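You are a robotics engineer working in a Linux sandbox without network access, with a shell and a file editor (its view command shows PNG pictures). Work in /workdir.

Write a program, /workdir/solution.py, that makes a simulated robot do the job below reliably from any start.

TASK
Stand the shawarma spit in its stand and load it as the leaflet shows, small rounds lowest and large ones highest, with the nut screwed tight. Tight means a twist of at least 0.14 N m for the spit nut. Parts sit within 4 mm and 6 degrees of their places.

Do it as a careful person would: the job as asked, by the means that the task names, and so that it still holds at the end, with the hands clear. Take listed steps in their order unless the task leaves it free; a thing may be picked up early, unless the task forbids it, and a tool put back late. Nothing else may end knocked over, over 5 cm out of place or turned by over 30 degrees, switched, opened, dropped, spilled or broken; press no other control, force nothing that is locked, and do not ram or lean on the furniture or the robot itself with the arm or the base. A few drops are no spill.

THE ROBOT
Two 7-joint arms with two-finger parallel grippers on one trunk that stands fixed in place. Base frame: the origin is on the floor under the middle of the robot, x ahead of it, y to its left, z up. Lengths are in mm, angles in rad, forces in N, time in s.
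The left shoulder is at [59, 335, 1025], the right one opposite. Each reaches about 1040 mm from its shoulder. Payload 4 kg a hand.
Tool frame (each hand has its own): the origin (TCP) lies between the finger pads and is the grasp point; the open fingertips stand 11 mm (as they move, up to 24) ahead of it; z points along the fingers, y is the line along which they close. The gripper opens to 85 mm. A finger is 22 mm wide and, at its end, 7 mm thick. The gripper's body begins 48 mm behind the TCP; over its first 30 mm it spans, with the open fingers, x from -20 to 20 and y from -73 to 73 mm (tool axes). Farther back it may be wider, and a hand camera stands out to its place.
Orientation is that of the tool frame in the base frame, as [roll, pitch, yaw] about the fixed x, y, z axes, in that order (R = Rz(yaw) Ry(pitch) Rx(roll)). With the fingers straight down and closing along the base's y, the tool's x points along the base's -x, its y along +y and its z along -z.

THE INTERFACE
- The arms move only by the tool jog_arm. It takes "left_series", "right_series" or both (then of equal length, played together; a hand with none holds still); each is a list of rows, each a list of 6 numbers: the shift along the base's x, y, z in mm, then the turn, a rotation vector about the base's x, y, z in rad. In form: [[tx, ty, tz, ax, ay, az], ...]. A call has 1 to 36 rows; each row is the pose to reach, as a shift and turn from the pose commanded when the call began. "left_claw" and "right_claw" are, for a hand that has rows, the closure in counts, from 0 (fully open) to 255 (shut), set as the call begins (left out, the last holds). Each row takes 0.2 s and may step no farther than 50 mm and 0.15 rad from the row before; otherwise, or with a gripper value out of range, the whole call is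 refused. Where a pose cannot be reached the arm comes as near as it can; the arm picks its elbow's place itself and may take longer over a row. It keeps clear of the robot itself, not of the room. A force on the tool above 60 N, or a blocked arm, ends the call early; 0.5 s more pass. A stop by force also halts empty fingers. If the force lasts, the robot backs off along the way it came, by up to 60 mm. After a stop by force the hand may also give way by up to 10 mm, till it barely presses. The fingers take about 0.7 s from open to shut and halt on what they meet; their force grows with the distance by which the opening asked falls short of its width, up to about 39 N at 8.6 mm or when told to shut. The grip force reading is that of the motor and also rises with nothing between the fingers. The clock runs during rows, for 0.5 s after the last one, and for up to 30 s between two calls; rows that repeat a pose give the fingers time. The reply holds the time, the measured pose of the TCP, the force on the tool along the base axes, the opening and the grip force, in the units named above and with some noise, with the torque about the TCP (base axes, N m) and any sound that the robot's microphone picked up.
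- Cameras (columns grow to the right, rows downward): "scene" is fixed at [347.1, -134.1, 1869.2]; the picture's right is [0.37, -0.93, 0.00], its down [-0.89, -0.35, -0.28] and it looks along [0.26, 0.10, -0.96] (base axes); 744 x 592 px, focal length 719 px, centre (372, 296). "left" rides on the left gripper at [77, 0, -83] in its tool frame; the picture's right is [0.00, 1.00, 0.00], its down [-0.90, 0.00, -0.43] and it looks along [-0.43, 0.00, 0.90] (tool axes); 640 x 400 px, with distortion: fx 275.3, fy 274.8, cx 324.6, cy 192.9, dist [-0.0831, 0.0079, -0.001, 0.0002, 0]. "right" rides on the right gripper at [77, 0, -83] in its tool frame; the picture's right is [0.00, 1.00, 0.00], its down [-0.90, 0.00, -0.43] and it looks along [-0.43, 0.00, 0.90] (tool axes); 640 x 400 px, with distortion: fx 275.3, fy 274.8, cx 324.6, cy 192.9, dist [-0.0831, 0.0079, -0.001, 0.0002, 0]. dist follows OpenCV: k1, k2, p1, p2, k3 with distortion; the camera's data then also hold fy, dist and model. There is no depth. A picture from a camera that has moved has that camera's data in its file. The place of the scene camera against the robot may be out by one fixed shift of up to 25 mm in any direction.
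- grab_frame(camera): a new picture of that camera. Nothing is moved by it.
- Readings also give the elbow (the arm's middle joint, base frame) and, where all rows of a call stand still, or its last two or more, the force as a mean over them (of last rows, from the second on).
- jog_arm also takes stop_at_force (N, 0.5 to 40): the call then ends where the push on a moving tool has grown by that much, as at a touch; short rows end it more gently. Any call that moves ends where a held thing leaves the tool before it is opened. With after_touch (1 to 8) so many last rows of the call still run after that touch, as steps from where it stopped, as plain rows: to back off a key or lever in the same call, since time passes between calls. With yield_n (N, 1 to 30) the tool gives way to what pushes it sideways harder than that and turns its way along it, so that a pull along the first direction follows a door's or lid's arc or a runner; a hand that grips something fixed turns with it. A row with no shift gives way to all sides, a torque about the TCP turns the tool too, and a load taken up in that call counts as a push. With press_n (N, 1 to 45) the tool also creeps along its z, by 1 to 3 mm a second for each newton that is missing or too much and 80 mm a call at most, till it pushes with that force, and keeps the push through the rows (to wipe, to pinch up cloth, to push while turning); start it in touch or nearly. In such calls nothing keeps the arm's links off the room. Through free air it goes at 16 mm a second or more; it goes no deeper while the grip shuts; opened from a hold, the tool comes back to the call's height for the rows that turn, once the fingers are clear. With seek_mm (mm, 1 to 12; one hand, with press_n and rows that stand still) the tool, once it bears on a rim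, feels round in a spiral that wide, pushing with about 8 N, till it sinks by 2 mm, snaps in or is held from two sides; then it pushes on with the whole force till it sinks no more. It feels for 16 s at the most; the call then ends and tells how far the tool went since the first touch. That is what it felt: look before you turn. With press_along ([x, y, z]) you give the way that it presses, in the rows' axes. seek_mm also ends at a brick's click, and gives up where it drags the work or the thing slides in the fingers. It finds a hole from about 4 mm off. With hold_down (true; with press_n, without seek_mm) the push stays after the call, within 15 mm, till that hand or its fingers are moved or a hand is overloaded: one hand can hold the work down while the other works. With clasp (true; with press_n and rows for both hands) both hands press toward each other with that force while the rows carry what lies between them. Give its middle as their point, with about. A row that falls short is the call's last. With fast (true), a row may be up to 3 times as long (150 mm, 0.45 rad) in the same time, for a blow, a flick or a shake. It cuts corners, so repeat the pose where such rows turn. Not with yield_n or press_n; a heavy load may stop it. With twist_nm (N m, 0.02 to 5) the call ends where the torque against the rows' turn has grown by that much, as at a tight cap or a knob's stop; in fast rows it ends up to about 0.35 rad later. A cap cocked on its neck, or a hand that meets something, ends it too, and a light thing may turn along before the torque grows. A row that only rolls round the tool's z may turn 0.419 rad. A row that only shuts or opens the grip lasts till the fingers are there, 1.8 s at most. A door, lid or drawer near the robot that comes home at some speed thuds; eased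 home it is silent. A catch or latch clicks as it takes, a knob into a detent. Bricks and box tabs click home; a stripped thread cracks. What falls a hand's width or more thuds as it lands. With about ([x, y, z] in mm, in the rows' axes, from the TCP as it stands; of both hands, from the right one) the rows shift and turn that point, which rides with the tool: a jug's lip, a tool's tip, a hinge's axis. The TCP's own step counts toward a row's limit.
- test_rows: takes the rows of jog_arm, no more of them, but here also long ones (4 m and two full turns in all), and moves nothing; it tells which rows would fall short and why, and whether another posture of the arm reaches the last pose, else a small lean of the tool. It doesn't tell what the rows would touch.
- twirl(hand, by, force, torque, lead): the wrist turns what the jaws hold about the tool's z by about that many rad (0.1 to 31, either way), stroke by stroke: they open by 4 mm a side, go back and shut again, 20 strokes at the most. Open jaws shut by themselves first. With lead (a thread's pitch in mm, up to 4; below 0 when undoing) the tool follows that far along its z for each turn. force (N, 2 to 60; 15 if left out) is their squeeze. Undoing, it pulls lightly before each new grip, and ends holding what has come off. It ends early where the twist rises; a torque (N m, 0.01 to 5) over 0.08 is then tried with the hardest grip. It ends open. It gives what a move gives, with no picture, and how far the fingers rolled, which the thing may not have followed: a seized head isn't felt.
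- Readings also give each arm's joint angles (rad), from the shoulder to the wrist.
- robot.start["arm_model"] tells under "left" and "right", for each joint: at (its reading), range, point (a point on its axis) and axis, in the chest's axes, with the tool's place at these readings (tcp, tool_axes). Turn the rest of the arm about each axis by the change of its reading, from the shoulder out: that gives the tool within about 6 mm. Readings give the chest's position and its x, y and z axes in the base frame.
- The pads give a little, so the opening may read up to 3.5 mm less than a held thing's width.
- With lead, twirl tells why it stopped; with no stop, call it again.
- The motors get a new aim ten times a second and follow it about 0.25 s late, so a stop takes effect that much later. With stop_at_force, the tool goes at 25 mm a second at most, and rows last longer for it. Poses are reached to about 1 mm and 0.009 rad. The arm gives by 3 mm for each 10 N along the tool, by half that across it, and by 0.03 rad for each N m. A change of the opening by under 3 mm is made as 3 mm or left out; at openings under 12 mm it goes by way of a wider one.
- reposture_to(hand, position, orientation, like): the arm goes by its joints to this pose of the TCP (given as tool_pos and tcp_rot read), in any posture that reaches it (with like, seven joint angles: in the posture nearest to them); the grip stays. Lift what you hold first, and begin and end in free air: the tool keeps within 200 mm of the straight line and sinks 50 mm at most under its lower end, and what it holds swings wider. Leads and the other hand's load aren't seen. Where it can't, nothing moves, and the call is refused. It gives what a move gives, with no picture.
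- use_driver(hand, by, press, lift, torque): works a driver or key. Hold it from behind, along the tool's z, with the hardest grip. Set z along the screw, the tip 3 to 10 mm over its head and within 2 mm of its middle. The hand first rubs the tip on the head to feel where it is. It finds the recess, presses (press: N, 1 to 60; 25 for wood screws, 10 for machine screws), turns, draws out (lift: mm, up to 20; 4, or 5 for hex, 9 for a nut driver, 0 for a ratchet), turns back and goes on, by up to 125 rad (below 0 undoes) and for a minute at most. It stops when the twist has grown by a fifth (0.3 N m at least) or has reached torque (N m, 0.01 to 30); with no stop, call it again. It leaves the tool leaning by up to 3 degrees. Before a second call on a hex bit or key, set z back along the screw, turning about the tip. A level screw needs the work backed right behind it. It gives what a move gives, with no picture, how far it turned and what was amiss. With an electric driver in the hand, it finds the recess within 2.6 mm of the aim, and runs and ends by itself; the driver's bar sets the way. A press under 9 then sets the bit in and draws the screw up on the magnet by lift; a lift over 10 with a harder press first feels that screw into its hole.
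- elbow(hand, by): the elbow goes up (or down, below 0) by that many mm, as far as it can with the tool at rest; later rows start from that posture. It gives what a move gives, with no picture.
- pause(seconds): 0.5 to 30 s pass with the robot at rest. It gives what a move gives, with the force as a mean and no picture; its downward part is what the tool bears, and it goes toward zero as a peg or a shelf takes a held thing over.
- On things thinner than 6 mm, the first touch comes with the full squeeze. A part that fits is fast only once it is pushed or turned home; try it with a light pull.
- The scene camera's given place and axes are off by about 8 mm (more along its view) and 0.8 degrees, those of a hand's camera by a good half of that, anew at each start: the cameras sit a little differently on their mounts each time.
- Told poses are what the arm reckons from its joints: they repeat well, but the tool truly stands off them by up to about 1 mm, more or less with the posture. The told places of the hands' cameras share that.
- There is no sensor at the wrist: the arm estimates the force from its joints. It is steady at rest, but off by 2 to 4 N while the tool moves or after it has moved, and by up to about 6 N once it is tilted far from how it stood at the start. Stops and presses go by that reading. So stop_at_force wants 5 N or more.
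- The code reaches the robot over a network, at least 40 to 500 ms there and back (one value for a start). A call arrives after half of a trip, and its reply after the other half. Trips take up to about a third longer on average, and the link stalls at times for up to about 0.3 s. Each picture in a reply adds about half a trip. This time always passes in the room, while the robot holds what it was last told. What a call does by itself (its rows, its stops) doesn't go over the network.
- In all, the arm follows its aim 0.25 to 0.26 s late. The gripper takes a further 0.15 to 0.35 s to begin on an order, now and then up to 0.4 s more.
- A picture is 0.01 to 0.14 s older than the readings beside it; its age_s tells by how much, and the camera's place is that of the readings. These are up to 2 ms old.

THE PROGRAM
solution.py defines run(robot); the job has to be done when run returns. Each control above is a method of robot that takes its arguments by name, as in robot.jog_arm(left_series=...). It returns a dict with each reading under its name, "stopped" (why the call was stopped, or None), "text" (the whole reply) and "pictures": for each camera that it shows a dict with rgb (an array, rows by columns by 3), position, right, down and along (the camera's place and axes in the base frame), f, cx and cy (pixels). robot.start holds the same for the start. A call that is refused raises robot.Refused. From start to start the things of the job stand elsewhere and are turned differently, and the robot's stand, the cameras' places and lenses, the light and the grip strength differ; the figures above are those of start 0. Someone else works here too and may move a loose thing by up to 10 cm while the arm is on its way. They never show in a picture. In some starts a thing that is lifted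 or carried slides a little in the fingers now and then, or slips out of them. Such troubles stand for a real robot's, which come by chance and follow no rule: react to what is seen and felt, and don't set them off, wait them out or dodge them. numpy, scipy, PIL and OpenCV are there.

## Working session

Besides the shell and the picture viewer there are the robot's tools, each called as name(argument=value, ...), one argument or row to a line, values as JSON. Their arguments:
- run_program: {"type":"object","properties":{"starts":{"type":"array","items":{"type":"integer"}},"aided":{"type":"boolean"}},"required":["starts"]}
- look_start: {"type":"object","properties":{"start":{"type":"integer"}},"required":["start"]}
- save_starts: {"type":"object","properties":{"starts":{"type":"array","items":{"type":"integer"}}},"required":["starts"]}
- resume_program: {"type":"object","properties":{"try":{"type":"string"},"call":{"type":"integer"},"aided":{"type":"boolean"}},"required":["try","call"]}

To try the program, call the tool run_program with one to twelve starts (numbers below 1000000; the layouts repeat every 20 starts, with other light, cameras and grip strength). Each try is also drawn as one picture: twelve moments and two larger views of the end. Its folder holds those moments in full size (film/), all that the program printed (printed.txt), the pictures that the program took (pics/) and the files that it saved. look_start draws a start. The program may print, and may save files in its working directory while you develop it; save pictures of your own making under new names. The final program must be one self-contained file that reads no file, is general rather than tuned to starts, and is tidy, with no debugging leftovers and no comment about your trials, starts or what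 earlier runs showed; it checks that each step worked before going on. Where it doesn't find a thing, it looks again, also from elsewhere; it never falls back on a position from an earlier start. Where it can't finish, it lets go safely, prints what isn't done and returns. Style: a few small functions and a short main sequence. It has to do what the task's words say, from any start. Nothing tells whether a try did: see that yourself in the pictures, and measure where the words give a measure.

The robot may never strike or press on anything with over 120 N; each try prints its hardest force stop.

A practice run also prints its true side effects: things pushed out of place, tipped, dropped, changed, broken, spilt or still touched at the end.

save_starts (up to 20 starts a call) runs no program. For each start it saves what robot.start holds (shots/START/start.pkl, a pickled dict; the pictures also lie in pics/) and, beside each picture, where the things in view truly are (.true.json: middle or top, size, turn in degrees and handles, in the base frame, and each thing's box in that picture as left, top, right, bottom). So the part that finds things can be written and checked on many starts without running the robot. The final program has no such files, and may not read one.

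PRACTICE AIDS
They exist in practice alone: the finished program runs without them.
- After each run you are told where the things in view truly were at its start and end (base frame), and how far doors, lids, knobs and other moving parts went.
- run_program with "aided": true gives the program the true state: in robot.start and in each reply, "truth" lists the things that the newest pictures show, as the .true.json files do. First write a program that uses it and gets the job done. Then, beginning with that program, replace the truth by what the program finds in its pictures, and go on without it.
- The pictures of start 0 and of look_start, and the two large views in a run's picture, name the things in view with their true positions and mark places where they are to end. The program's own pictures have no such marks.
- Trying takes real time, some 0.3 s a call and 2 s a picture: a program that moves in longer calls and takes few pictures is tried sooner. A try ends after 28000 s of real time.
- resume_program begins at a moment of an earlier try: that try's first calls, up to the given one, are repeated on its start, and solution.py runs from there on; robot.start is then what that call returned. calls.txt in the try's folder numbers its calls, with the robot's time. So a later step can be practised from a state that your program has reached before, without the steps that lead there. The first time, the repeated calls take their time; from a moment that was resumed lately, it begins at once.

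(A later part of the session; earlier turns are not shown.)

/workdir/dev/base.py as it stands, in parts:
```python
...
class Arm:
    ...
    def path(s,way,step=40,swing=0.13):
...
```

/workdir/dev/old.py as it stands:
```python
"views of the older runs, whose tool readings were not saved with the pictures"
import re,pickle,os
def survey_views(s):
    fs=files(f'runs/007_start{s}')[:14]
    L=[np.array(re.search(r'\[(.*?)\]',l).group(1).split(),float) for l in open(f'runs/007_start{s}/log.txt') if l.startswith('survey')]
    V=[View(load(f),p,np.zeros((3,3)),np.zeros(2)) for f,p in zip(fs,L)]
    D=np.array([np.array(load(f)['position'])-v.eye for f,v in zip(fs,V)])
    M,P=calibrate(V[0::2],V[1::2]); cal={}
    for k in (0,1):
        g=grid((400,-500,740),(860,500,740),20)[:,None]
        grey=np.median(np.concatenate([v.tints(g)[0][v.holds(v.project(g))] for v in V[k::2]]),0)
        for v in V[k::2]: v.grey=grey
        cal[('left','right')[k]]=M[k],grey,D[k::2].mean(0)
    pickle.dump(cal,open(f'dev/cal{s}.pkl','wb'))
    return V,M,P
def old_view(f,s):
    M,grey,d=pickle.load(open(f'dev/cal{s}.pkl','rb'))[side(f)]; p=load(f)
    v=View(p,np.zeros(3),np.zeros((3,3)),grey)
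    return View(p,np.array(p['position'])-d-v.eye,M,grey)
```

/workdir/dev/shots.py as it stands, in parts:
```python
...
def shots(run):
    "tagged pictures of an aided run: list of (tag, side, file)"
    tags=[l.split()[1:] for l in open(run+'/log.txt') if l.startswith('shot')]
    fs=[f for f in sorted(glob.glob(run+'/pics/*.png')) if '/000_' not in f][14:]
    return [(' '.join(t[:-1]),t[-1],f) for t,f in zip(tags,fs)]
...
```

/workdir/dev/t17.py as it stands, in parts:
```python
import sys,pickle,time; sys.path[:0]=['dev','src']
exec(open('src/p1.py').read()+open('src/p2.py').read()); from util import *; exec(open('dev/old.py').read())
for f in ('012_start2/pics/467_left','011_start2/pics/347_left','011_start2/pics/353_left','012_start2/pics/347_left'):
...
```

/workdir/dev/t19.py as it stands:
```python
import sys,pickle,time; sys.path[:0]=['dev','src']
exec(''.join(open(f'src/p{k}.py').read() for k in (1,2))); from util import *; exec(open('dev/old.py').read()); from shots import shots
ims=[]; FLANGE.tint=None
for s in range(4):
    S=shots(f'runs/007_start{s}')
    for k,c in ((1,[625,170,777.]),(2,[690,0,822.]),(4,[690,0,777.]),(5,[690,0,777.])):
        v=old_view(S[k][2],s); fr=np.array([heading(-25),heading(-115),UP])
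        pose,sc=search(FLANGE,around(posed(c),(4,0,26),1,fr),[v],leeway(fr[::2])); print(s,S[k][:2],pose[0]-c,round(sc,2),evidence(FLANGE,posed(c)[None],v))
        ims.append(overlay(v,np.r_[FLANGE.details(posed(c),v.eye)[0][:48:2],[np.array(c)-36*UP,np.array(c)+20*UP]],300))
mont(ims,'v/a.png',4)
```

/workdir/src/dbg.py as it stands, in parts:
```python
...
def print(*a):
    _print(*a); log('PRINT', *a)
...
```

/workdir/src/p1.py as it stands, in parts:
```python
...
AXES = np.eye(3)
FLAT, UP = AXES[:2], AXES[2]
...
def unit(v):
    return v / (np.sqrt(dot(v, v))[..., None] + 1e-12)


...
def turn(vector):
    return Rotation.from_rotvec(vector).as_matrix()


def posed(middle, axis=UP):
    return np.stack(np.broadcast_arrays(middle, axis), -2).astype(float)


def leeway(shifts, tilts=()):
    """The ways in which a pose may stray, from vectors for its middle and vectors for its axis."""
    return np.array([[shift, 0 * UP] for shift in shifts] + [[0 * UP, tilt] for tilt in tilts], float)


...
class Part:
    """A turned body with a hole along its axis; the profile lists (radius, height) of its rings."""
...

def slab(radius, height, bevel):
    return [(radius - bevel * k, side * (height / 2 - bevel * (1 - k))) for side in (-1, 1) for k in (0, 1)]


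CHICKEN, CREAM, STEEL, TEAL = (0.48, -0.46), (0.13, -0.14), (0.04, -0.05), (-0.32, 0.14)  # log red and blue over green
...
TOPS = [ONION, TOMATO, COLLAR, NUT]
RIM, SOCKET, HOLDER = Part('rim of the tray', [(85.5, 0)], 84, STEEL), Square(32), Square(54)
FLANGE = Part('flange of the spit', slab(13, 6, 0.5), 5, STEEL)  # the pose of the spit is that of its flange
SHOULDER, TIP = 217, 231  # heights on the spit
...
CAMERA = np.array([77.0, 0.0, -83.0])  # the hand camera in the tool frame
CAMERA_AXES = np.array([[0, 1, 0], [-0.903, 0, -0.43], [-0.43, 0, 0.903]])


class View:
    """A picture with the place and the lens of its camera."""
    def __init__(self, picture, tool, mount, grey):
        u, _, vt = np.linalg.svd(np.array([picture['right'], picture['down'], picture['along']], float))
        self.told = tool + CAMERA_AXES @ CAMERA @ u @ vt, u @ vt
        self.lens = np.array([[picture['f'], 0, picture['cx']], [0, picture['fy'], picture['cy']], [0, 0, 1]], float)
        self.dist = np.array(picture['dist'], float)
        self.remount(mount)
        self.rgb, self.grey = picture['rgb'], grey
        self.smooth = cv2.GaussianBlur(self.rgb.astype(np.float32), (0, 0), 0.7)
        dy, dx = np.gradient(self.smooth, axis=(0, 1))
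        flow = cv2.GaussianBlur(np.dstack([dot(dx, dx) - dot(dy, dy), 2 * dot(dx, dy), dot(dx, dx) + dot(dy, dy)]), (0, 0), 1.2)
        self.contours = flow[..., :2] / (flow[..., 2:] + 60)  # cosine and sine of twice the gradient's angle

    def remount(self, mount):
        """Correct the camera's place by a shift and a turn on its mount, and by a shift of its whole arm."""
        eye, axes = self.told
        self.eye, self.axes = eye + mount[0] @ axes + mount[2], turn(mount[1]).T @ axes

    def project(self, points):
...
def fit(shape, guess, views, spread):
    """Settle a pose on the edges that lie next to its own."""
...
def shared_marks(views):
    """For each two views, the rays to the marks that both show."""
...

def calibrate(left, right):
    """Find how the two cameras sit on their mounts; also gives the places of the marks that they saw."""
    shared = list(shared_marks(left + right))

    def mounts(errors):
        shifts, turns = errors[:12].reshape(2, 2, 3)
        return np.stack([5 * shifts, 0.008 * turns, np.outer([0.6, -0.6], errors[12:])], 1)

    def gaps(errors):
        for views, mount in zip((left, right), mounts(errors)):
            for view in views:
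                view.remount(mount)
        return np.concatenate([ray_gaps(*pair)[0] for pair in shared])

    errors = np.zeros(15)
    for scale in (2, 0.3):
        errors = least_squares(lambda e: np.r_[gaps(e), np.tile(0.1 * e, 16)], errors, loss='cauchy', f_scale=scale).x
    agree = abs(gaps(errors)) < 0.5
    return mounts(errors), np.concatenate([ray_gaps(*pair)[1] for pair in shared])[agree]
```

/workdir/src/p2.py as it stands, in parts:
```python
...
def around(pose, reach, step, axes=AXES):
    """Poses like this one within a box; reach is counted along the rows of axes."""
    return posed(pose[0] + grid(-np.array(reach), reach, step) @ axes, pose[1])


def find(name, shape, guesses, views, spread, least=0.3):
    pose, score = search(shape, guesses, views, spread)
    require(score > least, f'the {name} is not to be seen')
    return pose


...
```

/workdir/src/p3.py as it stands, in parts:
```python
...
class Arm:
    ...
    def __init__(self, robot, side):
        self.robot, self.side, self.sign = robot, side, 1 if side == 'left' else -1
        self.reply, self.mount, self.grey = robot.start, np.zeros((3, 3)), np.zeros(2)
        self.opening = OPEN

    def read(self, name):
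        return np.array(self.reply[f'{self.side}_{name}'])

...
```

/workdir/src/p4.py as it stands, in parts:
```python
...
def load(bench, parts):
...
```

View /workdir/v/a.png

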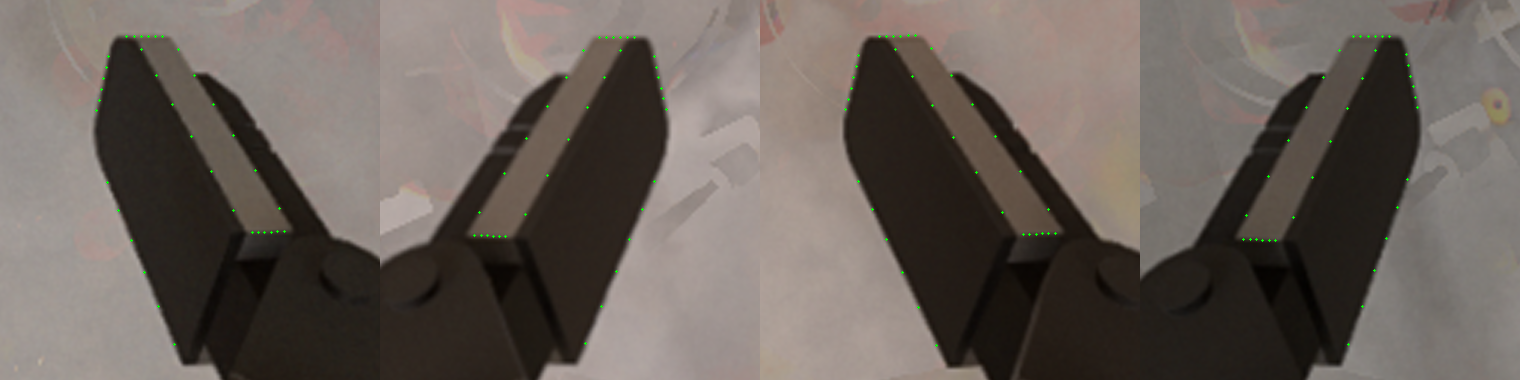

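```bash
cd /workdir; python3 - <<'E'
s=open('src/p1.py').read()
s=s.replace('''        self.told = tool + CAMERA_AXES @ CAMERA @ u @ vt, u @ vt
''','''        self.picture, self.tool, self.told_axes = picture, tool, u @ vt
''')
s=s.replace('''        """Correct the camera's place by a shift and a turn on its mount, and by a shift of its whole arm."""
        eye, axes = self.told
        self.eye, self.axes = eye + mount[0] @ axes + mount[2], turn(mount[1]).T @ axes
''','''        """Place the camera; mount holds the TCP in its frame, the error of its axes and the error of its arm."""
        self.axes = turn(mount[1]).T @ self.told_axes
        self.eye = self.tool - mount[0] @ self.axes + mount[2]
''')
s=s.replace('''CAMERA_AXES = np.array([[0, 1, 0], [-0.903, 0, -0.43], [-0.43, 0, 0.903]])
''','''CAMERA_AXES = np.array([[0, 1, 0], [-0.903, 0, -0.43], [-0.43, 0, 0.903]])
MOUNT = np.outer([1, 0, 0], -CAMERA_AXES @ CAMERA)
''')
s=s.replace('''def slab(''','''class Pads:
    """The edges of the open fingers' pads, in the tool frame."""
    tint = None
    lines = np.array([[(11, 44, -24), (11, 44, 4)], [(11, 49, -24), (11, 49, 4)], [(-11, 42.6, -24), (-11, 42.6, 2)],
                      [(-5, 42.6, 10.5), (5, 42.6, 10.5)], [(11, 44.6, -27), (11, 48, -27)], [(11, 43, 7), (11, 48, 7)]])

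    def edges(self, poses, eye):
        start, end = np.r_[self.lines, self.lines * [1, -1, 1]].swapaxes(0, 1)
        points = poses[..., :1, :] + np.linspace(start, end, 5).reshape(-1, 3)
        return points, np.broadcast_to(np.tile(unit(end - start), (5, 1)), points.shape)

    details = edges


def slab(''')
s=s.replace('''def calibrate(left, right):''','''def seen_tcp(views):
    """Where the TCP lies in the frame of a camera, told from the fingers that show in all of its views."""
    picture = dict(views[0].picture, rgb=np.median([view.rgb for view in views], 0), **dict(zip(('right', 'down', 'along'), CAMERA_AXES)))
    guesses = around(posed(0 * UP), (16, 16, 26), 1.6, CAMERA_AXES)
    return CAMERA_AXES @ (find('gripper', Pads(), guesses, [View(picture, 0 * UP, MOUNT, 0)], leeway(AXES))[0] - CAMERA)


def calibrate(left, right):''')
s=s.replace('''    shared = list(shared_marks(left + right))

    def mounts(errors):
        shifts, turns = errors[:12].reshape(2, 2, 3)
        return np.stack([5 * shifts, 0.008 * turns, np.outer([0.6, -0.6], errors[12:])], 1)
''','''    shared, tcps = list(shared_marks(left + right)), [seen_tcp(left), seen_tcp(right)]

    def mounts(errors):
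        return np.stack([tcps, 0.008 * errors[:6].reshape(2, 3), np.outer([0.6, -0.6], errors[6:])], 1)
''').replace('np.zeros(15)','np.zeros(9)')
s=s.replace("FLANGE = Part('flange of the spit', slab(13, 6, 0.5), 5, STEEL)","FLANGE = Part('flange of the spit', slab(13, 6, 0.5), 5, None)")
open('src/p1.py','w').write(s)
s=open('src/p3.py').read(); s=s.replace("robot.start, np.zeros((3, 3)), np.zeros(2)","robot.start, MOUNT, np.zeros(2)"); open('src/p3.py','w').write(s)
s=open('dev/old.py').read(); s=s.replace('np.zeros((3,3))','MOUNT'); open('dev/old.py','w').write(s)
E
cat > dev/t16.py <<'E'
import sys,pickle,time; sys.path[:0]=['dev','src']
exec(open('src/p1.py').read()+open('src/p2.py').read()); from util import *; exec(open('dev/old.py').read()); from shots import shots
for s in range(4):
    V,M,P=survey_views(s); print(s,((M-MOUNT)*[[1],[1e3],[1]]).reshape(2,9))
    T={t['name']:np.array(t['centre']) for t in json.load(open(f'shots/{s}/pics/000_scene.true.json'))['things']}
    things=[(SOCKET,posed([690,0,774.],[1,0,0])),(HOLDER,posed([625,170,744.],[1,0,0]))]+[(p,posed([c for n,c in T.items() if p.name in n][0])) for p in TOPS]
    print('   ',*[(fit(sh,po,V,leeway(2*AXES))[0]-po[0]).round(1) for sh,po in things])
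    S=shots(f'runs/007_start{s}')
    print('    close socket',*[(fit(SOCKET,things[0][1],[old_view(S[k][2],s)],leeway(2*FLAT))[0]-things[0][1][0]).round(1) for k in (0,1,4,5)])
E
python3 dev/t16.py; python3 dev/t19.py | grep -v left
```

```text
0 [[-0.67 -1.29  0.37 -1.35 -0.79 -0.85  0.37  0.31  0.09]
 [-3.16  2.54  3.44 -3.4  -1.83  4.39 -0.37 -0.31 -0.09]]
    [-0.2  1.1 -1.5] [-0.7  2.  -0.3] [-0.8  1.2 -1.6] [-1.3  0.8 -1.8] [-2.2  0.7 -2.9] [0.4 2.3 0.2]
    close socket [-0.4  1.5  0. ] [-1.1 -1.3  0. ] [0.8 1.7 0. ] [-1.  -1.2  0. ]
1 [[  7.36  -0.04  -1.32  -1.09  -7.83   1.18   0.16  -0.4   -1.69]
 [  3.35   2.17   2.15 -15.65   0.29   1.65  -0.16   0.4    1.69]]
    [ 0.5 -0.6 -0.5] [-0.1 -0.5 -0.6] [ 0.1 -0.3 -0.5] [-0.5 -0.5 -0.3] [ 0.3 -0.6 -0.8] [ 0.4 -0.7 -0.1]
    close socket [0.1 1.  0. ] [0.8 0.2 0. ] [-0.1 -0.   0. ] [0.9 0.2 0. ]
2 [[ -1.97   1.8    3.26  -3.22  -2.48   6.13   0.79   0.55   0.14]
 [  1.81  -0.33 -13.69   6.84  13.84  -0.88  -0.79  -0.55  -0.14]]
    [ 0.1  0.9 -1. ] [-0.2  1.6  0.2] [-0.9  1.7 -1. ] [-0.5  1.4 -1. ] [-1.7  0.1 -2. ] [0.3 1.1 0.7]
    close socket [0.5 1.  0. ] [-1.3 -0.3  0. ] [0.9 1.3 0. ] [-1.2 -0.3  0. ]
3 [[-0.28 -0.99  6.48  0.31  6.25  2.99 -0.12  0.12  0.23]
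 [-0.02 -3.76 -5.65  3.53 -2.85  9.85  0.12 -0.12 -0.23]]
    [-0.5  0.   0.5] [-0.8  0.2  1. ] [-0.9  0.2  0.9] [-0.4  1.4  1.6] [-1.   1.   0.6] [-0.5  0.2  1.7]
    close socket [-1.   0.6  0. ] [-0.5 -0.7  0. ] [-0.3  0.8  0. ] [-0.5 -0.5  0. ]
0 ('holder', 'right') [-0.72  0.33 -0.64] 0.34 [[0.32 1.  ]]
0 ('spitheld', 'right') [-0.42  0.2  -3.89] 0.35 [[0.32 1.  ]]
0 ('stood', 'right') [-0.63  0.29 -2.43] 0.32 [[0.23 1.  ]]
1 ('holder', 'right') [ 0.16 -0.08  0.49] 0.38 [[0.38 1.  ]]
1 ('spitheld', 'right') [ 0.19 -0.09  1.2 ] 0.31 [[0.2 1. ]]
1 ('stood', 'right') [-0.26  0.12  1.31] 0.28 [[0.24 1.  ]]
2 ('holder', 'right') [-1.58  0.74 -0.42] 0.42 [[0.33 1.  ]]
2 ('spitheld', 'right') [-0.45  0.21  3.19] 0.39 [[0.39 1.  ]]
2 ('stood', 'right') [-1.35  0.63 -0.62] 0.29 [[0.15 1.  ]]
3 ('holder', 'right') [-0.04  0.02 -0.13] 0.49 [[0.47 1.  ]]
3 ('spitheld', 'right') [-0.11  0.05 -2.37] 0.31 [[0.3 1. ]]
3 ('stood', 'right') [-0.51  0.24 -0.75] 0.37 [[0.31 1.  ]]
```

```bash
cd /workdir; cat dev/mk.sh; wc -l src/*.py; cat src/p1.py
```

```text
#!/bin/bash
cd /workdir
if [ "$1" = final ]; then cat src/p[1-9].py > solution.py; else cat src/p[1-9].py src/dbg.py $2 > solution.py; fi
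python3 -m py_compile solution.py && python3 -m pyflakes solution.py 2>/dev/null; wc -l solution.py
   59 src/dbg.py
  347 src/p1.py
   91 src/p2.py
  161 src/p3.py
  236 src/p4.py
  894 total
"""Stand the shawarma spit in its stand and load it as the leaflet shows.

Lengths are in mm and directions in degrees. The pose of a thing is two rows: its middle and its axis.
Things are found by matching their outlines to the pictures of the two hand cameras.
"""
import itertools

import cv2
import numpy as np
from scipy.optimize import least_squares
from scipy.spatial.transform import Rotation

AXES = np.eye(3)
FLAT, UP = AXES[:2], AXES[2]


class Mishap(Exception):
    """Something did not go as it should."""


def require(condition, complaint):
    if not condition:
        raise Mishap(complaint)


# ---------------------------------------------------------------- geometry

def dot(a, b):
    return np.einsum('...i,...i', a, b)


def unit(v):
    return v / (np.sqrt(dot(v, v))[..., None] + 1e-12)


def heading(azimuth):
    a = np.radians(azimuth)
    return np.stack([np.cos(a), np.sin(a), 0 * a], -1)


def turn(vector):
    return Rotation.from_rotvec(vector).as_matrix()


def posed(middle, axis=UP):
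    return np.stack(np.broadcast_arrays(middle, axis), -2).astype(float)


def leeway(shifts, tilts=()):
    """The ways in which a pose may stray, from vectors for its middle and vectors for its axis."""
    return np.array([[shift, 0 * UP] for shift in shifts] + [[0 * UP, tilt] for tilt in tilts], float)


def strayed(poses, amounts, spread):
    poses = poses + np.tensordot(amounts, spread, 1)
    return posed(poses[..., 0, :], unit(poses[..., 1, :]))


def spokes(axis, count):
    """Unit vectors all round an axis."""
    first = unit(np.cross(axis, [0.8, 0.1, 0.6]))
    angle = np.linspace(0, 2 * np.pi, count, endpoint=False)[:, None]
    return np.cos(angle) * first + np.sin(angle) * np.cross(axis, first)


def grid(low, high, step):
    lines = [np.arange(a, b + step / 2, step) for a, b in zip(low, high)]
    return np.stack(np.meshgrid(*lines, indexing='ij'), -1).reshape(-1, 3)


# ---------------------------------------------------------------- shapes
# edges(poses, eye) gives points on the edges that show from the eye, and the edges' directions there.

class Part:
    """A turned body with a hole along its axis; the profile lists (radius, height) of its rings."""

    def __init__(self, name, profile, hole, tint, squeeze=0):
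        self.name, self.profile, self.hole, self.tint, self.squeeze = name, np.array(profile, float), hole, tint, squeeze
        self.radius, self.height = self.profile[:, 0].max(), np.ptp(self.profile[:, 1])

    def edges(self, poses, eye, count=24):
        middle, axis = poses[..., :1, :], poses[..., 1:, :]
        out = spokes(axis, count)
        sight = unit(eye - middle - self.radius * out)
        face, flank = dot(axis, sight), dot(out, sight)
        normal = np.stack([abs(face), -np.sign(face) * flank], -1)
        ring = self.profile[(normal @ self.profile.T).argmax(-1)]
        return (middle + ring[..., :1] * out + ring[..., 1:] * axis,
                np.cross(normal[..., :1] * out + normal[..., 1:] * axis, sight))

    def details(self, pose, eye):
        """The outline and the mouth of the hole."""
        points, along = self.edges(pose, eye, 48)
        out = spokes(pose[1], 24)
        mouth = pose[0] + np.sign((eye - pose[0]) @ pose[1]) * pose[1] * self.height / 2 + self.hole * out
        return np.r_[points, mouth], np.r_[along, np.cross(pose[1], out)]


class Rod:
    """The sides of a stepped rod; each stretch is (radius, from, to) along its axis."""
    tint = None

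    def __init__(self, *stretches):
        self.rings = np.array([(side * radius, height) for radius, low, high in stretches
                               for height in np.linspace(low, high, 8) for side in (-1, 1)])

    def edges(self, poses, eye):
        middle, axis = poses[..., :1, :], poses[..., 1:, :]
        points = middle + self.rings[:, :1] * unit(np.cross(axis, eye - middle)) + self.rings[:, 1:] * axis
        return points, np.broadcast_to(axis, points.shape)

    details = edges


class Spike(Rod):
    """The upper end of the spit, from a height on, with the face of its stud."""

    def __init__(self, bare):
        low = np.clip(bare + 6, SHOULDER - 70, SHOULDER - 3)
        super().__init__((2.8, SHOULDER + 3, TIP - 2), *[(5, low, SHOULDER - 3)] * int(low < SHOULDER - 6))

    def details(self, pose, eye):
        out = spokes(pose[1], 12)
        points, along = self.edges(pose, eye)
        return np.r_[points, pose[0] + (TIP - 0.4) * pose[1] + 2.5 * out], np.r_[along, np.cross(pose[1], out)]


class Square:
    """A level square; its axis runs along a side."""
    tint = None

    def __init__(self, side):
        self.side = side

    def edges(self, poses, eye):
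        middle, axis = poses[..., :1, :], poses[..., 1:, :]
        along = np.concatenate([axis, np.cross(UP, axis), -axis, np.cross(axis, UP)], -2).repeat(8, -2)
        offset = np.tile(np.linspace(-0.38, 0.38, 8), 4)[:, None]
        return middle + self.side * (np.cross(along, UP) / 2 + offset * along), along

    details = edges


class Pads:
    """The edges of the open fingers' pads, in the tool frame."""
    tint = None
    lines = np.array([[(11, 44, -24), (11, 44, 4)], [(11, 49, -24), (11, 49, 4)], [(-11, 42.6, -24), (-11, 42.6, 2)],
                      [(-5, 42.6, 10.5), (5, 42.6, 10.5)], [(11, 44.6, -27), (11, 48, -27)], [(11, 43, 7), (11, 48, 7)]])

    def edges(self, poses, eye):
        start, end = np.r_[self.lines, self.lines * [1, -1, 1]].swapaxes(0, 1)
        points = poses[..., :1, :] + np.linspace(start, end, 5).reshape(-1, 3)
        return points, np.broadcast_to(np.tile(unit(end - start), (5, 1)), points.shape)

    details = edges


def slab(radius, height, bevel):
    return [(radius - bevel * k, side * (height / 2 - bevel * (1 - k))) for side in (-1, 1) for k in (0, 1)]


CHICKEN, CREAM, STEEL, TEAL = (0.48, -0.46), (0.13, -0.14), (0.04, -0.05), (-0.32, 0.14)  # log red and blue over green
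PLATE = Part('foot plate', slab(41, 6, 0.5), 6.5, STEEL)
SMALL = Part('small round', slab(42.5, 14, 2.5), 6.5, CHICKEN, 10)
FAT = Part('fat round', slab(47.5, 14, 2.5), 6.5, CREAM, 11)
MEDIUM = Part('medium round', slab(52.5, 14, 2.5), 6.5, CHICKEN, 10)
LARGE = Part('large round', slab(62.5, 14, 2.5), 6.5, CHICKEN, 9)
ONION = Part('onion half', [(26.5, -10), (27, -3), (25.5, 1), (22, 5), (17, 8), (10, 10)], 7, (0.55, 0.08), 50)
TOMATO = Part('tomato', [(12, -17), (19, -13.5), (24, -8), (26.5, -2.5), (26.5, 2.5), (24, 8), (19, 13.5), (12, 17)],
              7, (0.92, -0.33), 50)
COLLAR = Part('top collar', slab(17.5, 12, 0.5), 6.7, STEEL)
NUT = Part('spit nut', slab(13.3, 15, 1), 4.2, (0.22, -0.85))
ROUNDS = [PLATE, SMALL, SMALL, FAT, MEDIUM, MEDIUM, MEDIUM, FAT, LARGE, LARGE, LARGE]  # in the leaflet's order
TOPS = [ONION, TOMATO, COLLAR, NUT]

RIM, SOCKET, HOLDER = Part('rim of the tray', [(85.5, 0)], 84, STEEL), Square(32), Square(54)
FLANGE = Part('flange of the spit', slab(13, 6, 0.5), 5, None)  # the pose of the spit is that of its flange
SHOULDER, TIP = 217, 231  # heights on the spit
SHAFT = Rod((5, 20, 110), (5, 120, 210))


# ---------------------------------------------------------------- pictures

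CAMERA = np.array([77.0, 0.0, -83.0])  # the hand camera in the tool frame
CAMERA_AXES = np.array([[0, 1, 0], [-0.903, 0, -0.43], [-0.43, 0, 0.903]])
MOUNT = np.outer([1, 0, 0], -CAMERA_AXES @ CAMERA)


class View:
    """A picture with the place and the lens of its camera."""

    def __init__(self, picture, tool, mount, grey):
        u, _, vt = np.linalg.svd(np.array([picture['right'], picture['down'], picture['along']], float))
        self.picture, self.tool, self.told_axes = picture, tool, u @ vt
        self.lens = np.array([[picture['f'], 0, picture['cx']], [0, picture['fy'], picture['cy']], [0, 0, 1]], float)
        self.dist = np.array(picture['dist'], float)
        self.remount(mount)
        self.rgb, self.grey = picture['rgb'], grey
        self.smooth = cv2.GaussianBlur(self.rgb.astype(np.float32), (0, 0), 0.7)
        dy, dx = np.gradient(self.smooth, axis=(0, 1))
        flow = cv2.GaussianBlur(np.dstack([dot(dx, dx) - dot(dy, dy), 2 * dot(dx, dy), dot(dx, dx) + dot(dy, dy)]), (0, 0), 1.2)
        self.contours = flow[..., :2] / (flow[..., 2:] + 60)  # cosine and sine of twice the gradient's angle

    def remount(self, mount):
        """Place the camera; mount holds the TCP in its frame, the error of its axes and the error of its arm."""
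        self.axes = turn(mount[1]).T @ self.told_axes
        self.eye = self.tool - mount[0] @ self.axes + mount[2]

    def project(self, points):
        local = (points - self.eye) @ self.axes.T
        x, y = (np.clip(local[..., k] / np.maximum(local[..., 2], 1), -2, 2) for k in (0, 1))
        k1, k2, p1, p2, k3 = self.dist
        r = x * x + y * y
        gain = 1 + r * (k1 + r * (k2 + r * k3)) + 2 * (p1 * y + p2 * x)
        return np.stack([x * gain + p2 * r, y * gain + p1 * r], -1) * self.lens.diagonal()[:2] + self.lens[:2, 2]

    def trace(self, points, along):
        """Where edges lie in the picture, and the way across them."""
        pixels = self.project(points)
        return pixels, unit(self.project(points + 0.5 * along) - pixels)[..., ::-1] * [1, -1]

    def holds(self, pixels):
        return ((pixels > 2) & (pixels < np.array(self.rgb.shape[1::-1]) - 3)).all(-1)

    def tints(self, points):
        """The colour at points, regardless of brightness, and whether they glare."""
        colour = sample(self.smooth, self.project(points))
        return np.log((colour[..., ::2] + 8) / (colour[..., 1:2] + 8)) - self.grey, colour[..., 1] > 240

    def likeness(self, tint, points):
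        seen, glare = self.tints(points)
        miss = seen - np.clip(seen @ tint / np.dot(tint, tint), 0.7, 1.4)[..., None] * np.array(tint)
        return np.maximum(np.exp(-dot(miss, miss) / (0.1 + 0.12 * np.hypot(*tint)) ** 2), 0.8 * glare)


def sample(image, pixels):
    return cv2.remap(image, pixels.astype(np.float32), None, cv2.INTER_LINEAR, borderMode=cv2.BORDER_REPLICATE)


def evidence(shape, poses, view):
    """Per pose, how much of the shape's outline shows in the shape's colour, and how much lies in the picture."""
    points, along = shape.edges(poses, view.eye)
    pixels, across = view.trace(points, along)
    x, y = across[..., 0], across[..., 1]
    match = dot(sample(view.contours, pixels), np.stack([x * x - y * y, 2 * x * y], -1))
    if shape.tint:
        match *= view.likeness(shape.tint, 0.75 * points + 0.25 * poses[:, :1])
    inside = view.holds(pixels)
    return np.stack([(match * inside).mean(-1), inside.mean(-1)], -1)


def ranked(shape, poses, views, keep):
    """The poses that match best, with their scores; poor ones are dropped picture by picture."""
    sums = np.zeros((len(poses), 2))
    for count, view in enumerate(views, 1):
        sums += np.concatenate([evidence(shape, some, view) for some in np.array_split(poses, len(poses) // 2000 + 1)])
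        best = np.argsort(-(sums[:, 0] + 0.3) / (sums[:, 1] + 1))[:max(keep, len(poses) // (2 if count > 1 else 1))]
        poses, sums = poses[best], sums[best]
    scores = sums[:, 0] / np.maximum(sums[:, 1], 0.4 * len(views))
    best = np.argsort(-scores)[:keep]
    return poses[best], scores[best]


def search(shape, guesses, views, spread):
    """The best pose near any of the guesses, and its score; the rows of spread are the ways in which it may stray."""
    random = np.random.default_rng(0)
    poses, scores = ranked(shape, guesses, views, 40)
    for scale in (1, 0.6, 0.3):
        strays = strayed(poses, scale * random.normal(size=(15, len(poses), len(spread))), spread)
        poses, scores = ranked(shape, np.concatenate([poses, *strays]), views, 40)
    return fit(shape, poses[0], views, spread), scores[0]


def nearest_edges(view, pixels, across, reach):
    """The colour steps next to the given pixels, and how much each is to be trusted."""
    steps = np.arange(-reach - 1, reach + 1.01, 0.25)
    line = sample(view.smooth, pixels[:, None] + steps[:, None] * across[:, None])
    slope, steps = np.linalg.norm(line[:, 4:] - line[:, :-4], axis=-1), steps[2:-2]
    peak = np.pad((slope[:, 1:-1] >= slope[:, 2:]) & (slope[:, 1:-1] >= slope[:, :-2]), ((0, 0), (1, 1)))
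    best = (peak * np.sqrt(slope) * np.exp(-(steps / reach) ** 2)).argmax(1)
    trust = (peak * slope ** 2 / (slope ** 2 + 64))[np.arange(len(best)), best] * view.holds(pixels)
    return pixels + steps[best, None] * across, trust


def fit(shape, guess, views, spread):
    """Settle a pose on the edges that lie next to its own."""
    def misses(change, found):
        gaps = [trust * dot(view.project(shape.details(strayed(guess, change, spread), view.eye)[0]) - pixels, across)
                for view, across, pixels, trust in found]
        return np.concatenate(gaps + [0.3 * change])

    change = np.zeros(len(spread))
    for reach in (4, 3, 2):
        traces = [(view, *view.trace(*shape.details(strayed(guess, change, spread), view.eye))) for view in views]
        found = [(view, across, *nearest_edges(view, pixels, across, reach)) for view, pixels, across in traces]
        change = least_squares(misses, change, loss='cauchy', f_scale=reach / 4, max_nfev=10, args=(found,)).x
    return strayed(guess, change, spread)


def ray_gaps(a, b, rays_a, rays_b):
    """For pairs of rays from two views: by how many pixels they miss each other, and where they meet."""
    rays_a, rays_b, base = rays_a @ a.axes, rays_b @ b.axes, b.eye - a.eye
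    normal = np.cross(rays_a, rays_b)
    far_a, far_b = (dot(np.cross(base, rays), normal) / (dot(normal, normal) + 1e-12) for rays in (rays_b, rays_a))
    return a.lens[0, 0] * (unit(normal) @ base) / np.hypot(far_a, far_b), a.eye + far_a[:, None] * rays_a, np.minimum(far_a, far_b)


def shared_marks(views):
    """For each two views, the rays to the marks that both show."""
    sift, marks = cv2.SIFT_create(1500, contrastThreshold=0.015, enable_precise_upscale=True), []
    for view in views:
        spots, looks = sift.detectAndCompute(cv2.cvtColor(view.rgb, cv2.COLOR_RGB2GRAY), None)
        flat = cv2.undistortPointsIter(np.array([[spot.pt] for spot in spots]), view.lens, view.dist, None, None, (3, 30, 1e-9))
        marks.append((view, unit(np.c_[flat[:, 0], np.ones(len(flat))]), looks))
    for (a, rays_a, looks_a), (b, rays_b, looks_b) in itertools.combinations(marks, 2):
        pairs = [(p.queryIdx, p.trainIdx) for p, q in cv2.BFMatcher().knnMatch(looks_a, looks_b, 2) if p.distance < 0.7 * q.distance]
        i, j = np.array(pairs, int).reshape(-1, 2).T
        gap, _, far = ray_gaps(a, b, rays_a[i], rays_b[j])
        good = (abs(gap) < 12) & (far > 140) & (far < 900)
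        yield a, b, rays_a[i[good]], rays_b[j[good]]


def seen_tcp(views):
    """Where the TCP lies in the frame of a camera, told from the fingers that show in all of its views."""
    picture = dict(views[0].picture, rgb=np.median([view.rgb for view in views], 0), **dict(zip(('right', 'down', 'along'), CAMERA_AXES)))
    guesses = around(posed(0 * UP), (16, 16, 26), 1.6, CAMERA_AXES)
    return CAMERA_AXES @ (find('gripper', Pads(), guesses, [View(picture, 0 * UP, MOUNT, 0)], leeway(AXES))[0] - CAMERA)


def calibrate(left, right):
    """Find how the two cameras sit on their mounts; also gives the places of the marks that they saw."""
    shared, tcps = list(shared_marks(left + right)), [seen_tcp(left), seen_tcp(right)]

    def mounts(errors):
        return np.stack([tcps, 0.008 * errors[:6].reshape(2, 3), np.outer([0.6, -0.6], errors[6:])], 1)

    def gaps(errors):
        for views, mount in zip((left, right), mounts(errors)):
            for view in views:
                view.remount(mount)
        return np.concatenate([ray_gaps(*pair)[0] for pair in shared])

    errors = np.zeros(9)
    for scale in (2, 0.3):
        errors = least_squares(lambda e: np.r_[gaps(e), np.tile(0.1 * e, 16)], errors, loss='cauchy', f_scale=scale).x
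    agree = abs(gaps(errors)) < 0.5
    return mounts(errors), np.concatenate([ray_gaps(*pair)[1] for pair in shared])[agree]
```

```bash
cd /workdir; cat src/p2.py src/p3.py
```

```text
# ---------------------------------------------------------------- finding the things

WORKTOP = np.array([[380.0, -540.0], [860.0, 540.0]])  # the corners of what the hands look over


def worktop(height, step):
    return grid((*WORKTOP[0], height), (*WORKTOP[1], height), step)


def around(pose, reach, step, axes=AXES):
    """Poses like this one within a box; reach is counted along the rows of axes."""
    return posed(pose[0] + grid(-np.array(reach), reach, step) @ axes, pose[1])


def find(name, shape, guesses, views, spread, least=0.3):
    pose, score = search(shape, guesses, views, spread)
    require(score > least, f'the {name} is not to be seen')
    return pose


def find_square(name, shape, middle, views):
    guesses = np.concatenate([around(posed(middle, heading(yaw)), (4, 4, 2), 2) for yaw in range(-45, 45, 4)])
    return find(name, shape, guesses, views, leeway(AXES, 0.02 * FLAT))


def find_stand(views, marks):
    """The pose of the top of the stand's socket."""
    low = np.percentile(marks[((marks[:, :2] > WORKTOP[0]) & (marks[:, :2] < WORKTOP[1])).all(1), 2], 8)
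    rim = find('tray', RIM, posed(worktop(low + 20, 6)), views, leeway(np.diag([3, 3, 5])))
    return find_square('stand', SOCKET, rim[0] + 15 * UP, views)


def find_spit(views, table):
    """The poses of the spit and of its holder."""
    spit = find('spit', SHAFT, posed(worktop(table + 37, 4)), views, leeway(2 * FLAT, 0.01 * FLAT))
    return spit, find_square('holder', HOLDER, spit[0] - 33 * UP, views)


def rack_places(views, table):
    """Poses on the floors of the racks, with their axes along the racks."""
    floor = worktop(table + 6, 4)
    rows = floor.reshape(-1, len(np.unique(floor[:, 1])), 3)
    teal = np.mean([view.likeness(TEAL, rows) * view.holds(view.project(rows)) for view in views], 0) > 0.1
    count, labels = cv2.connectedComponents(cv2.dilate(teal.astype(np.uint8), np.ones((7, 7))))
    for spots in (rows[teal & (labels == label)] for label in range(1, count)):
        if len(spots) > 200:
            a, b, c, _ = np.c_[cv2.boxPoints(cv2.minAreaRect(spots[:, :2].astype(np.float32))), np.full(4, table + 6)]
            short, long = sorted((a - b, c - b), key=np.linalg.norm)
            along, across = np.meshgrid(np.linspace(0, 1, 130), np.linspace(0.25, 0.75, 11))
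            yield posed(b + along.reshape(-1, 1) * long + across.reshape(-1, 1) * short, unit(long))


def find_racked(parts, views, table):
    """Those of the parts that stand in the racks, as (part, pose). The best match claims its slot first."""
    places, matches, found = np.concatenate(list(rack_places(views, table))), [], []
    for part in dict.fromkeys(parts):
        poses, scores = ranked(part, places + [part.radius * UP, 0 * UP], views, 300)
        matches += [(part is PLATE, -score, part, pose) for pose, score in zip(poses, scores) if score > 0.17]
    wanted = list(parts)
    for _, _, part, pose in sorted(matches, key=lambda match: match[:2]):
        if part in wanted and all(abs((pose[0] - other[0]) @ other[1]) > 25 for _, other in found):
            wanted.remove(part)
            found.append((part, fit(part, pose, views, leeway(2 * FLAT))))
    return found


def find_parts(parts, views, table):
    """Where the parts are, as (part, pose); those that do not show are left out."""
    found = find_racked([part for part in parts if part in ROUNDS], views, table)
    for part in (part for part in parts if part in TOPS):
        pose, score = search(part, posed(worktop(table + part.height / 2, 4)), views, leeway(2 * FLAT))
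        if score > 0.3:
            found.append((part, pose))
    return found


def find_again(part, pose, views):
    """The pose of a part from close by; it may have rolled in its slot or been moved on the table."""
    if part in TOPS:
        return find(part.name, part, around(pose, (110, 110, 0), 2.5), views, leeway(1.5 * FLAT))
    slot = np.array([np.cross(pose[1], UP), pose[1], UP])
    return find(part.name, part, around(pose, (24, 6, 0), 1.5, slot), views, leeway(slot[:2], 0.015 * slot[::2]), 0.2)


def find_tip(spit, bare, views):
    """The tip of the spit, which has some play in its socket; the rod is bare from the given height on."""
    shape = Spike(bare - spit[0, 2])
    guesses = posed(spit[0], unit(UP + grid((-5, -5, 0), (5, 5, 0), 0.5) / TIP))
    return spit[0] + TIP * find('tip of the spit', shape, guesses, views, leeway((), FLAT / TIP), 0.2)[1]


# ---------------------------------------------------------------- the arms

# Places of the hand as (x, y outward, z), with its heading inward, its tilt from straight down and its roll.
HOME = (580, 270, 1080), 15, 65
SURVEY = [((560, 270, 1110), 10, 30), ((500, 220, 1110), 20, 40, 55), ((500, 340, 1110), 0, 40, -55),
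          ((660, 360, 1090), 10, 20, -55), ((680, 210, 1090), 20, 25, 55), ((640, 420, 1090), 55, 40),
          ((560, 180, 1110), -25, 35)]
WRIST_DOWN, WRIST_UP = (0, 0.3, -0.2, 1.5, 0, 0.9, 0), (-0.2, 0.1, -0.2, 2.3, -0.5, -0.45, 0.5)  # joints of the left arm
OPEN = 85


class Arm:
    """One arm with its gripper and its camera. A stance is a place of the tool with the tool's axes."""

    def __init__(self, robot, side):
        self.robot, self.side, self.sign = robot, side, 1 if side == 'left' else -1
        self.reply, self.mount, self.grey = robot.start, MOUNT, np.zeros(2)
        self.opening = OPEN

    def read(self, name):
        return np.array(self.reply[f'{self.side}_{name}'])

    @property
    def place(self):
        return self.read('tool_pos')

    @property
    def axes(self):
        return Rotation.from_euler('xyz', self.read('tcp_rot')).as_matrix()

    @property
    def holding(self):
        return self.read('gripper_width') > self.opening + 1.3

    def own(self, x, y, z):
        return np.array([x, self.sign * y, z], float)

    def inward(self, angle):
        return heading(-self.sign * angle)

    def leaning(self, inward, tilt, roll=0):
        ahead, sine, cosine = self.inward(inward), np.sin(np.radians(tilt)), np.cos(np.radians(tilt))
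        x, z = cosine * ahead + sine * UP, sine * ahead - cosine * UP
        return np.column_stack([x, np.cross(z, x), z]) @ turn(-self.sign * np.radians(roll) * UP)

    def stance(self, place, *angles):
        return self.own(*place), self.leaning(*angles)

    def move(self, *way, step=40, **options):
        """Go through the stances; tells whether the tool came to the last one unhindered."""
        path = [(self.place, self.axes)]
        for place, axes in way:
            start, start_axes = path[-1]
            swing = Rotation.from_matrix(axes @ start_axes.T).as_rotvec()
            count = int(max(np.linalg.norm(place - start) / step, np.linalg.norm(swing) / 0.12)) + 1
            path += [(start + k / count * (place - start), turn(k / count * swing) @ start_axes) for k in range(1, count + 1)]
        for first in range(1, len(path), 36):
            part = path[first:first + 36]
            rows = [np.r_[place - self.place, Rotation.from_matrix(axes @ self.axes.T).as_rotvec()].tolist() for place, axes in part]
            self.reply = self.robot.jog_arm(**{f'{self.side}_series': rows, f'{self.side}_claw': round(255 - 3 * self.opening)}, **options)
            if self.reply['stopped'] or np.linalg.norm(self.place - part[-1][0]) > 6:
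                return False
        return True

    def go(self, *way, **options):
        require(self.move(*way, **options), f'the {self.side} hand did not get where it was to go')

    def shift(self, vector, **options):
        return self.move((self.place + vector, self.axes), **options)

    def settle(self, place, axes):
        """Go to a stance as exactly as the arm can."""
        for _ in range(3):
            self.go((place, axes), step=20)
            if np.linalg.norm((self.place - place)[:2]) < 0.5:
                return

    def grip(self, opening):
        self.opening = float(opening)
        self.shift(0 * UP)

    def reposture(self, stance, joints):
        like = np.array(joints) * [self.sign, 1, self.sign, 1, self.sign, 1, self.sign]
        if np.abs(self.read('joint angles') - like).max() > 0.8:
            self.reply = self.robot.reposture_to(hand=self.side, position=stance[0].tolist(), like=like.tolist(),
                                                 orientation=Rotation.from_matrix(stance[1]).as_euler('xyz').tolist())

    def home(self):
        """Rise, go home with the empty hand open, and unwind the arm if it needs that."""
        home = self.stance(*HOME)
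        if np.linalg.norm(self.place - home[0]) > 10:
            self.go((np.r_[self.place[:2], max(self.place[2], 1060)], self.axes), home)
        self.reposture(home, WRIST_UP)

    def look(self):
        return View(self.robot.grab_frame(camera=self.side)['pictures'][self.side], self.place, self.mount, self.grey)

    def survey(self):
        """Pictures of this side of the table from many directions."""
        self.opening = OPEN
        self.go((self.own(420, 330, 1150), self.axes))
        self.reposture(self.stance(*SURVEY[0]), WRIST_DOWN)
        views = []
        for stance in SURVEY:
            self.go(self.stance(*stance))
            views.append(self.look())
        self.go(self.stance(*SURVEY[0]))
        self.reposture(self.stance(*HOME), WRIST_UP)
        return views

    def relative(self, pose):
        """A pose in the tool frame."""
        return posed(pose[0] - self.place, pose[1]) @ self.axes

    def absolute(self, held):
        return held @ self.axes.T + [self.place, 0 * UP]


class Bench:
    """The two arms and what they know of the table."""

    def __init__(self, robot):
        self.left, self.right = self.arms = Arm(robot, 'left'), Arm(robot, 'right')
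        self.views, self.found = [], []
        self.socket = self.table = self.spit = self.top = None

    def hands_for(self, place):
        """The arm that works on this side, and the one that watches."""
        return self.arms if place[1] > 0 else self.arms[::-1]

    def look(self):
        return [arm.look() for arm in self.arms]

    def survey(self):
        left, right = (arm.survey() for arm in self.arms)
        self.views = [view for pair in zip(left, right) for view in pair]
        return left, right

    def get_bearings(self):
        """Calibrate both cameras on what they see, and find the stand."""
        sets = self.survey()
        mounts, marks = calibrate(*sets)
        for arm, views, mount in zip(self.arms, sets, mounts):
            spots = worktop(np.median(marks[:, 2]), 20)[:, None]
            arm.mount = mount
            arm.grey = arm.grey + np.median(np.concatenate([view.tints(spots)[0][view.holds(view.project(spots))] for view in views]), 0)
            for view in views:
                view.grey = arm.grey
        self.socket = find_stand(self.views, marks)
        self.table = self.socket[0, 2] - 34

    def watch(self, arm):
        """Let an arm look down on the spit."""
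        axes = arm.leaning(45, 70)
        place = self.spit[0] + (TIP + 227) * UP - 160 * arm.inward(45) - axes @ CAMERA
        if np.linalg.norm(arm.place - place) > 10:
            arm.opening = OPEN
            arm.home()
            arm.go((place, axes))
```

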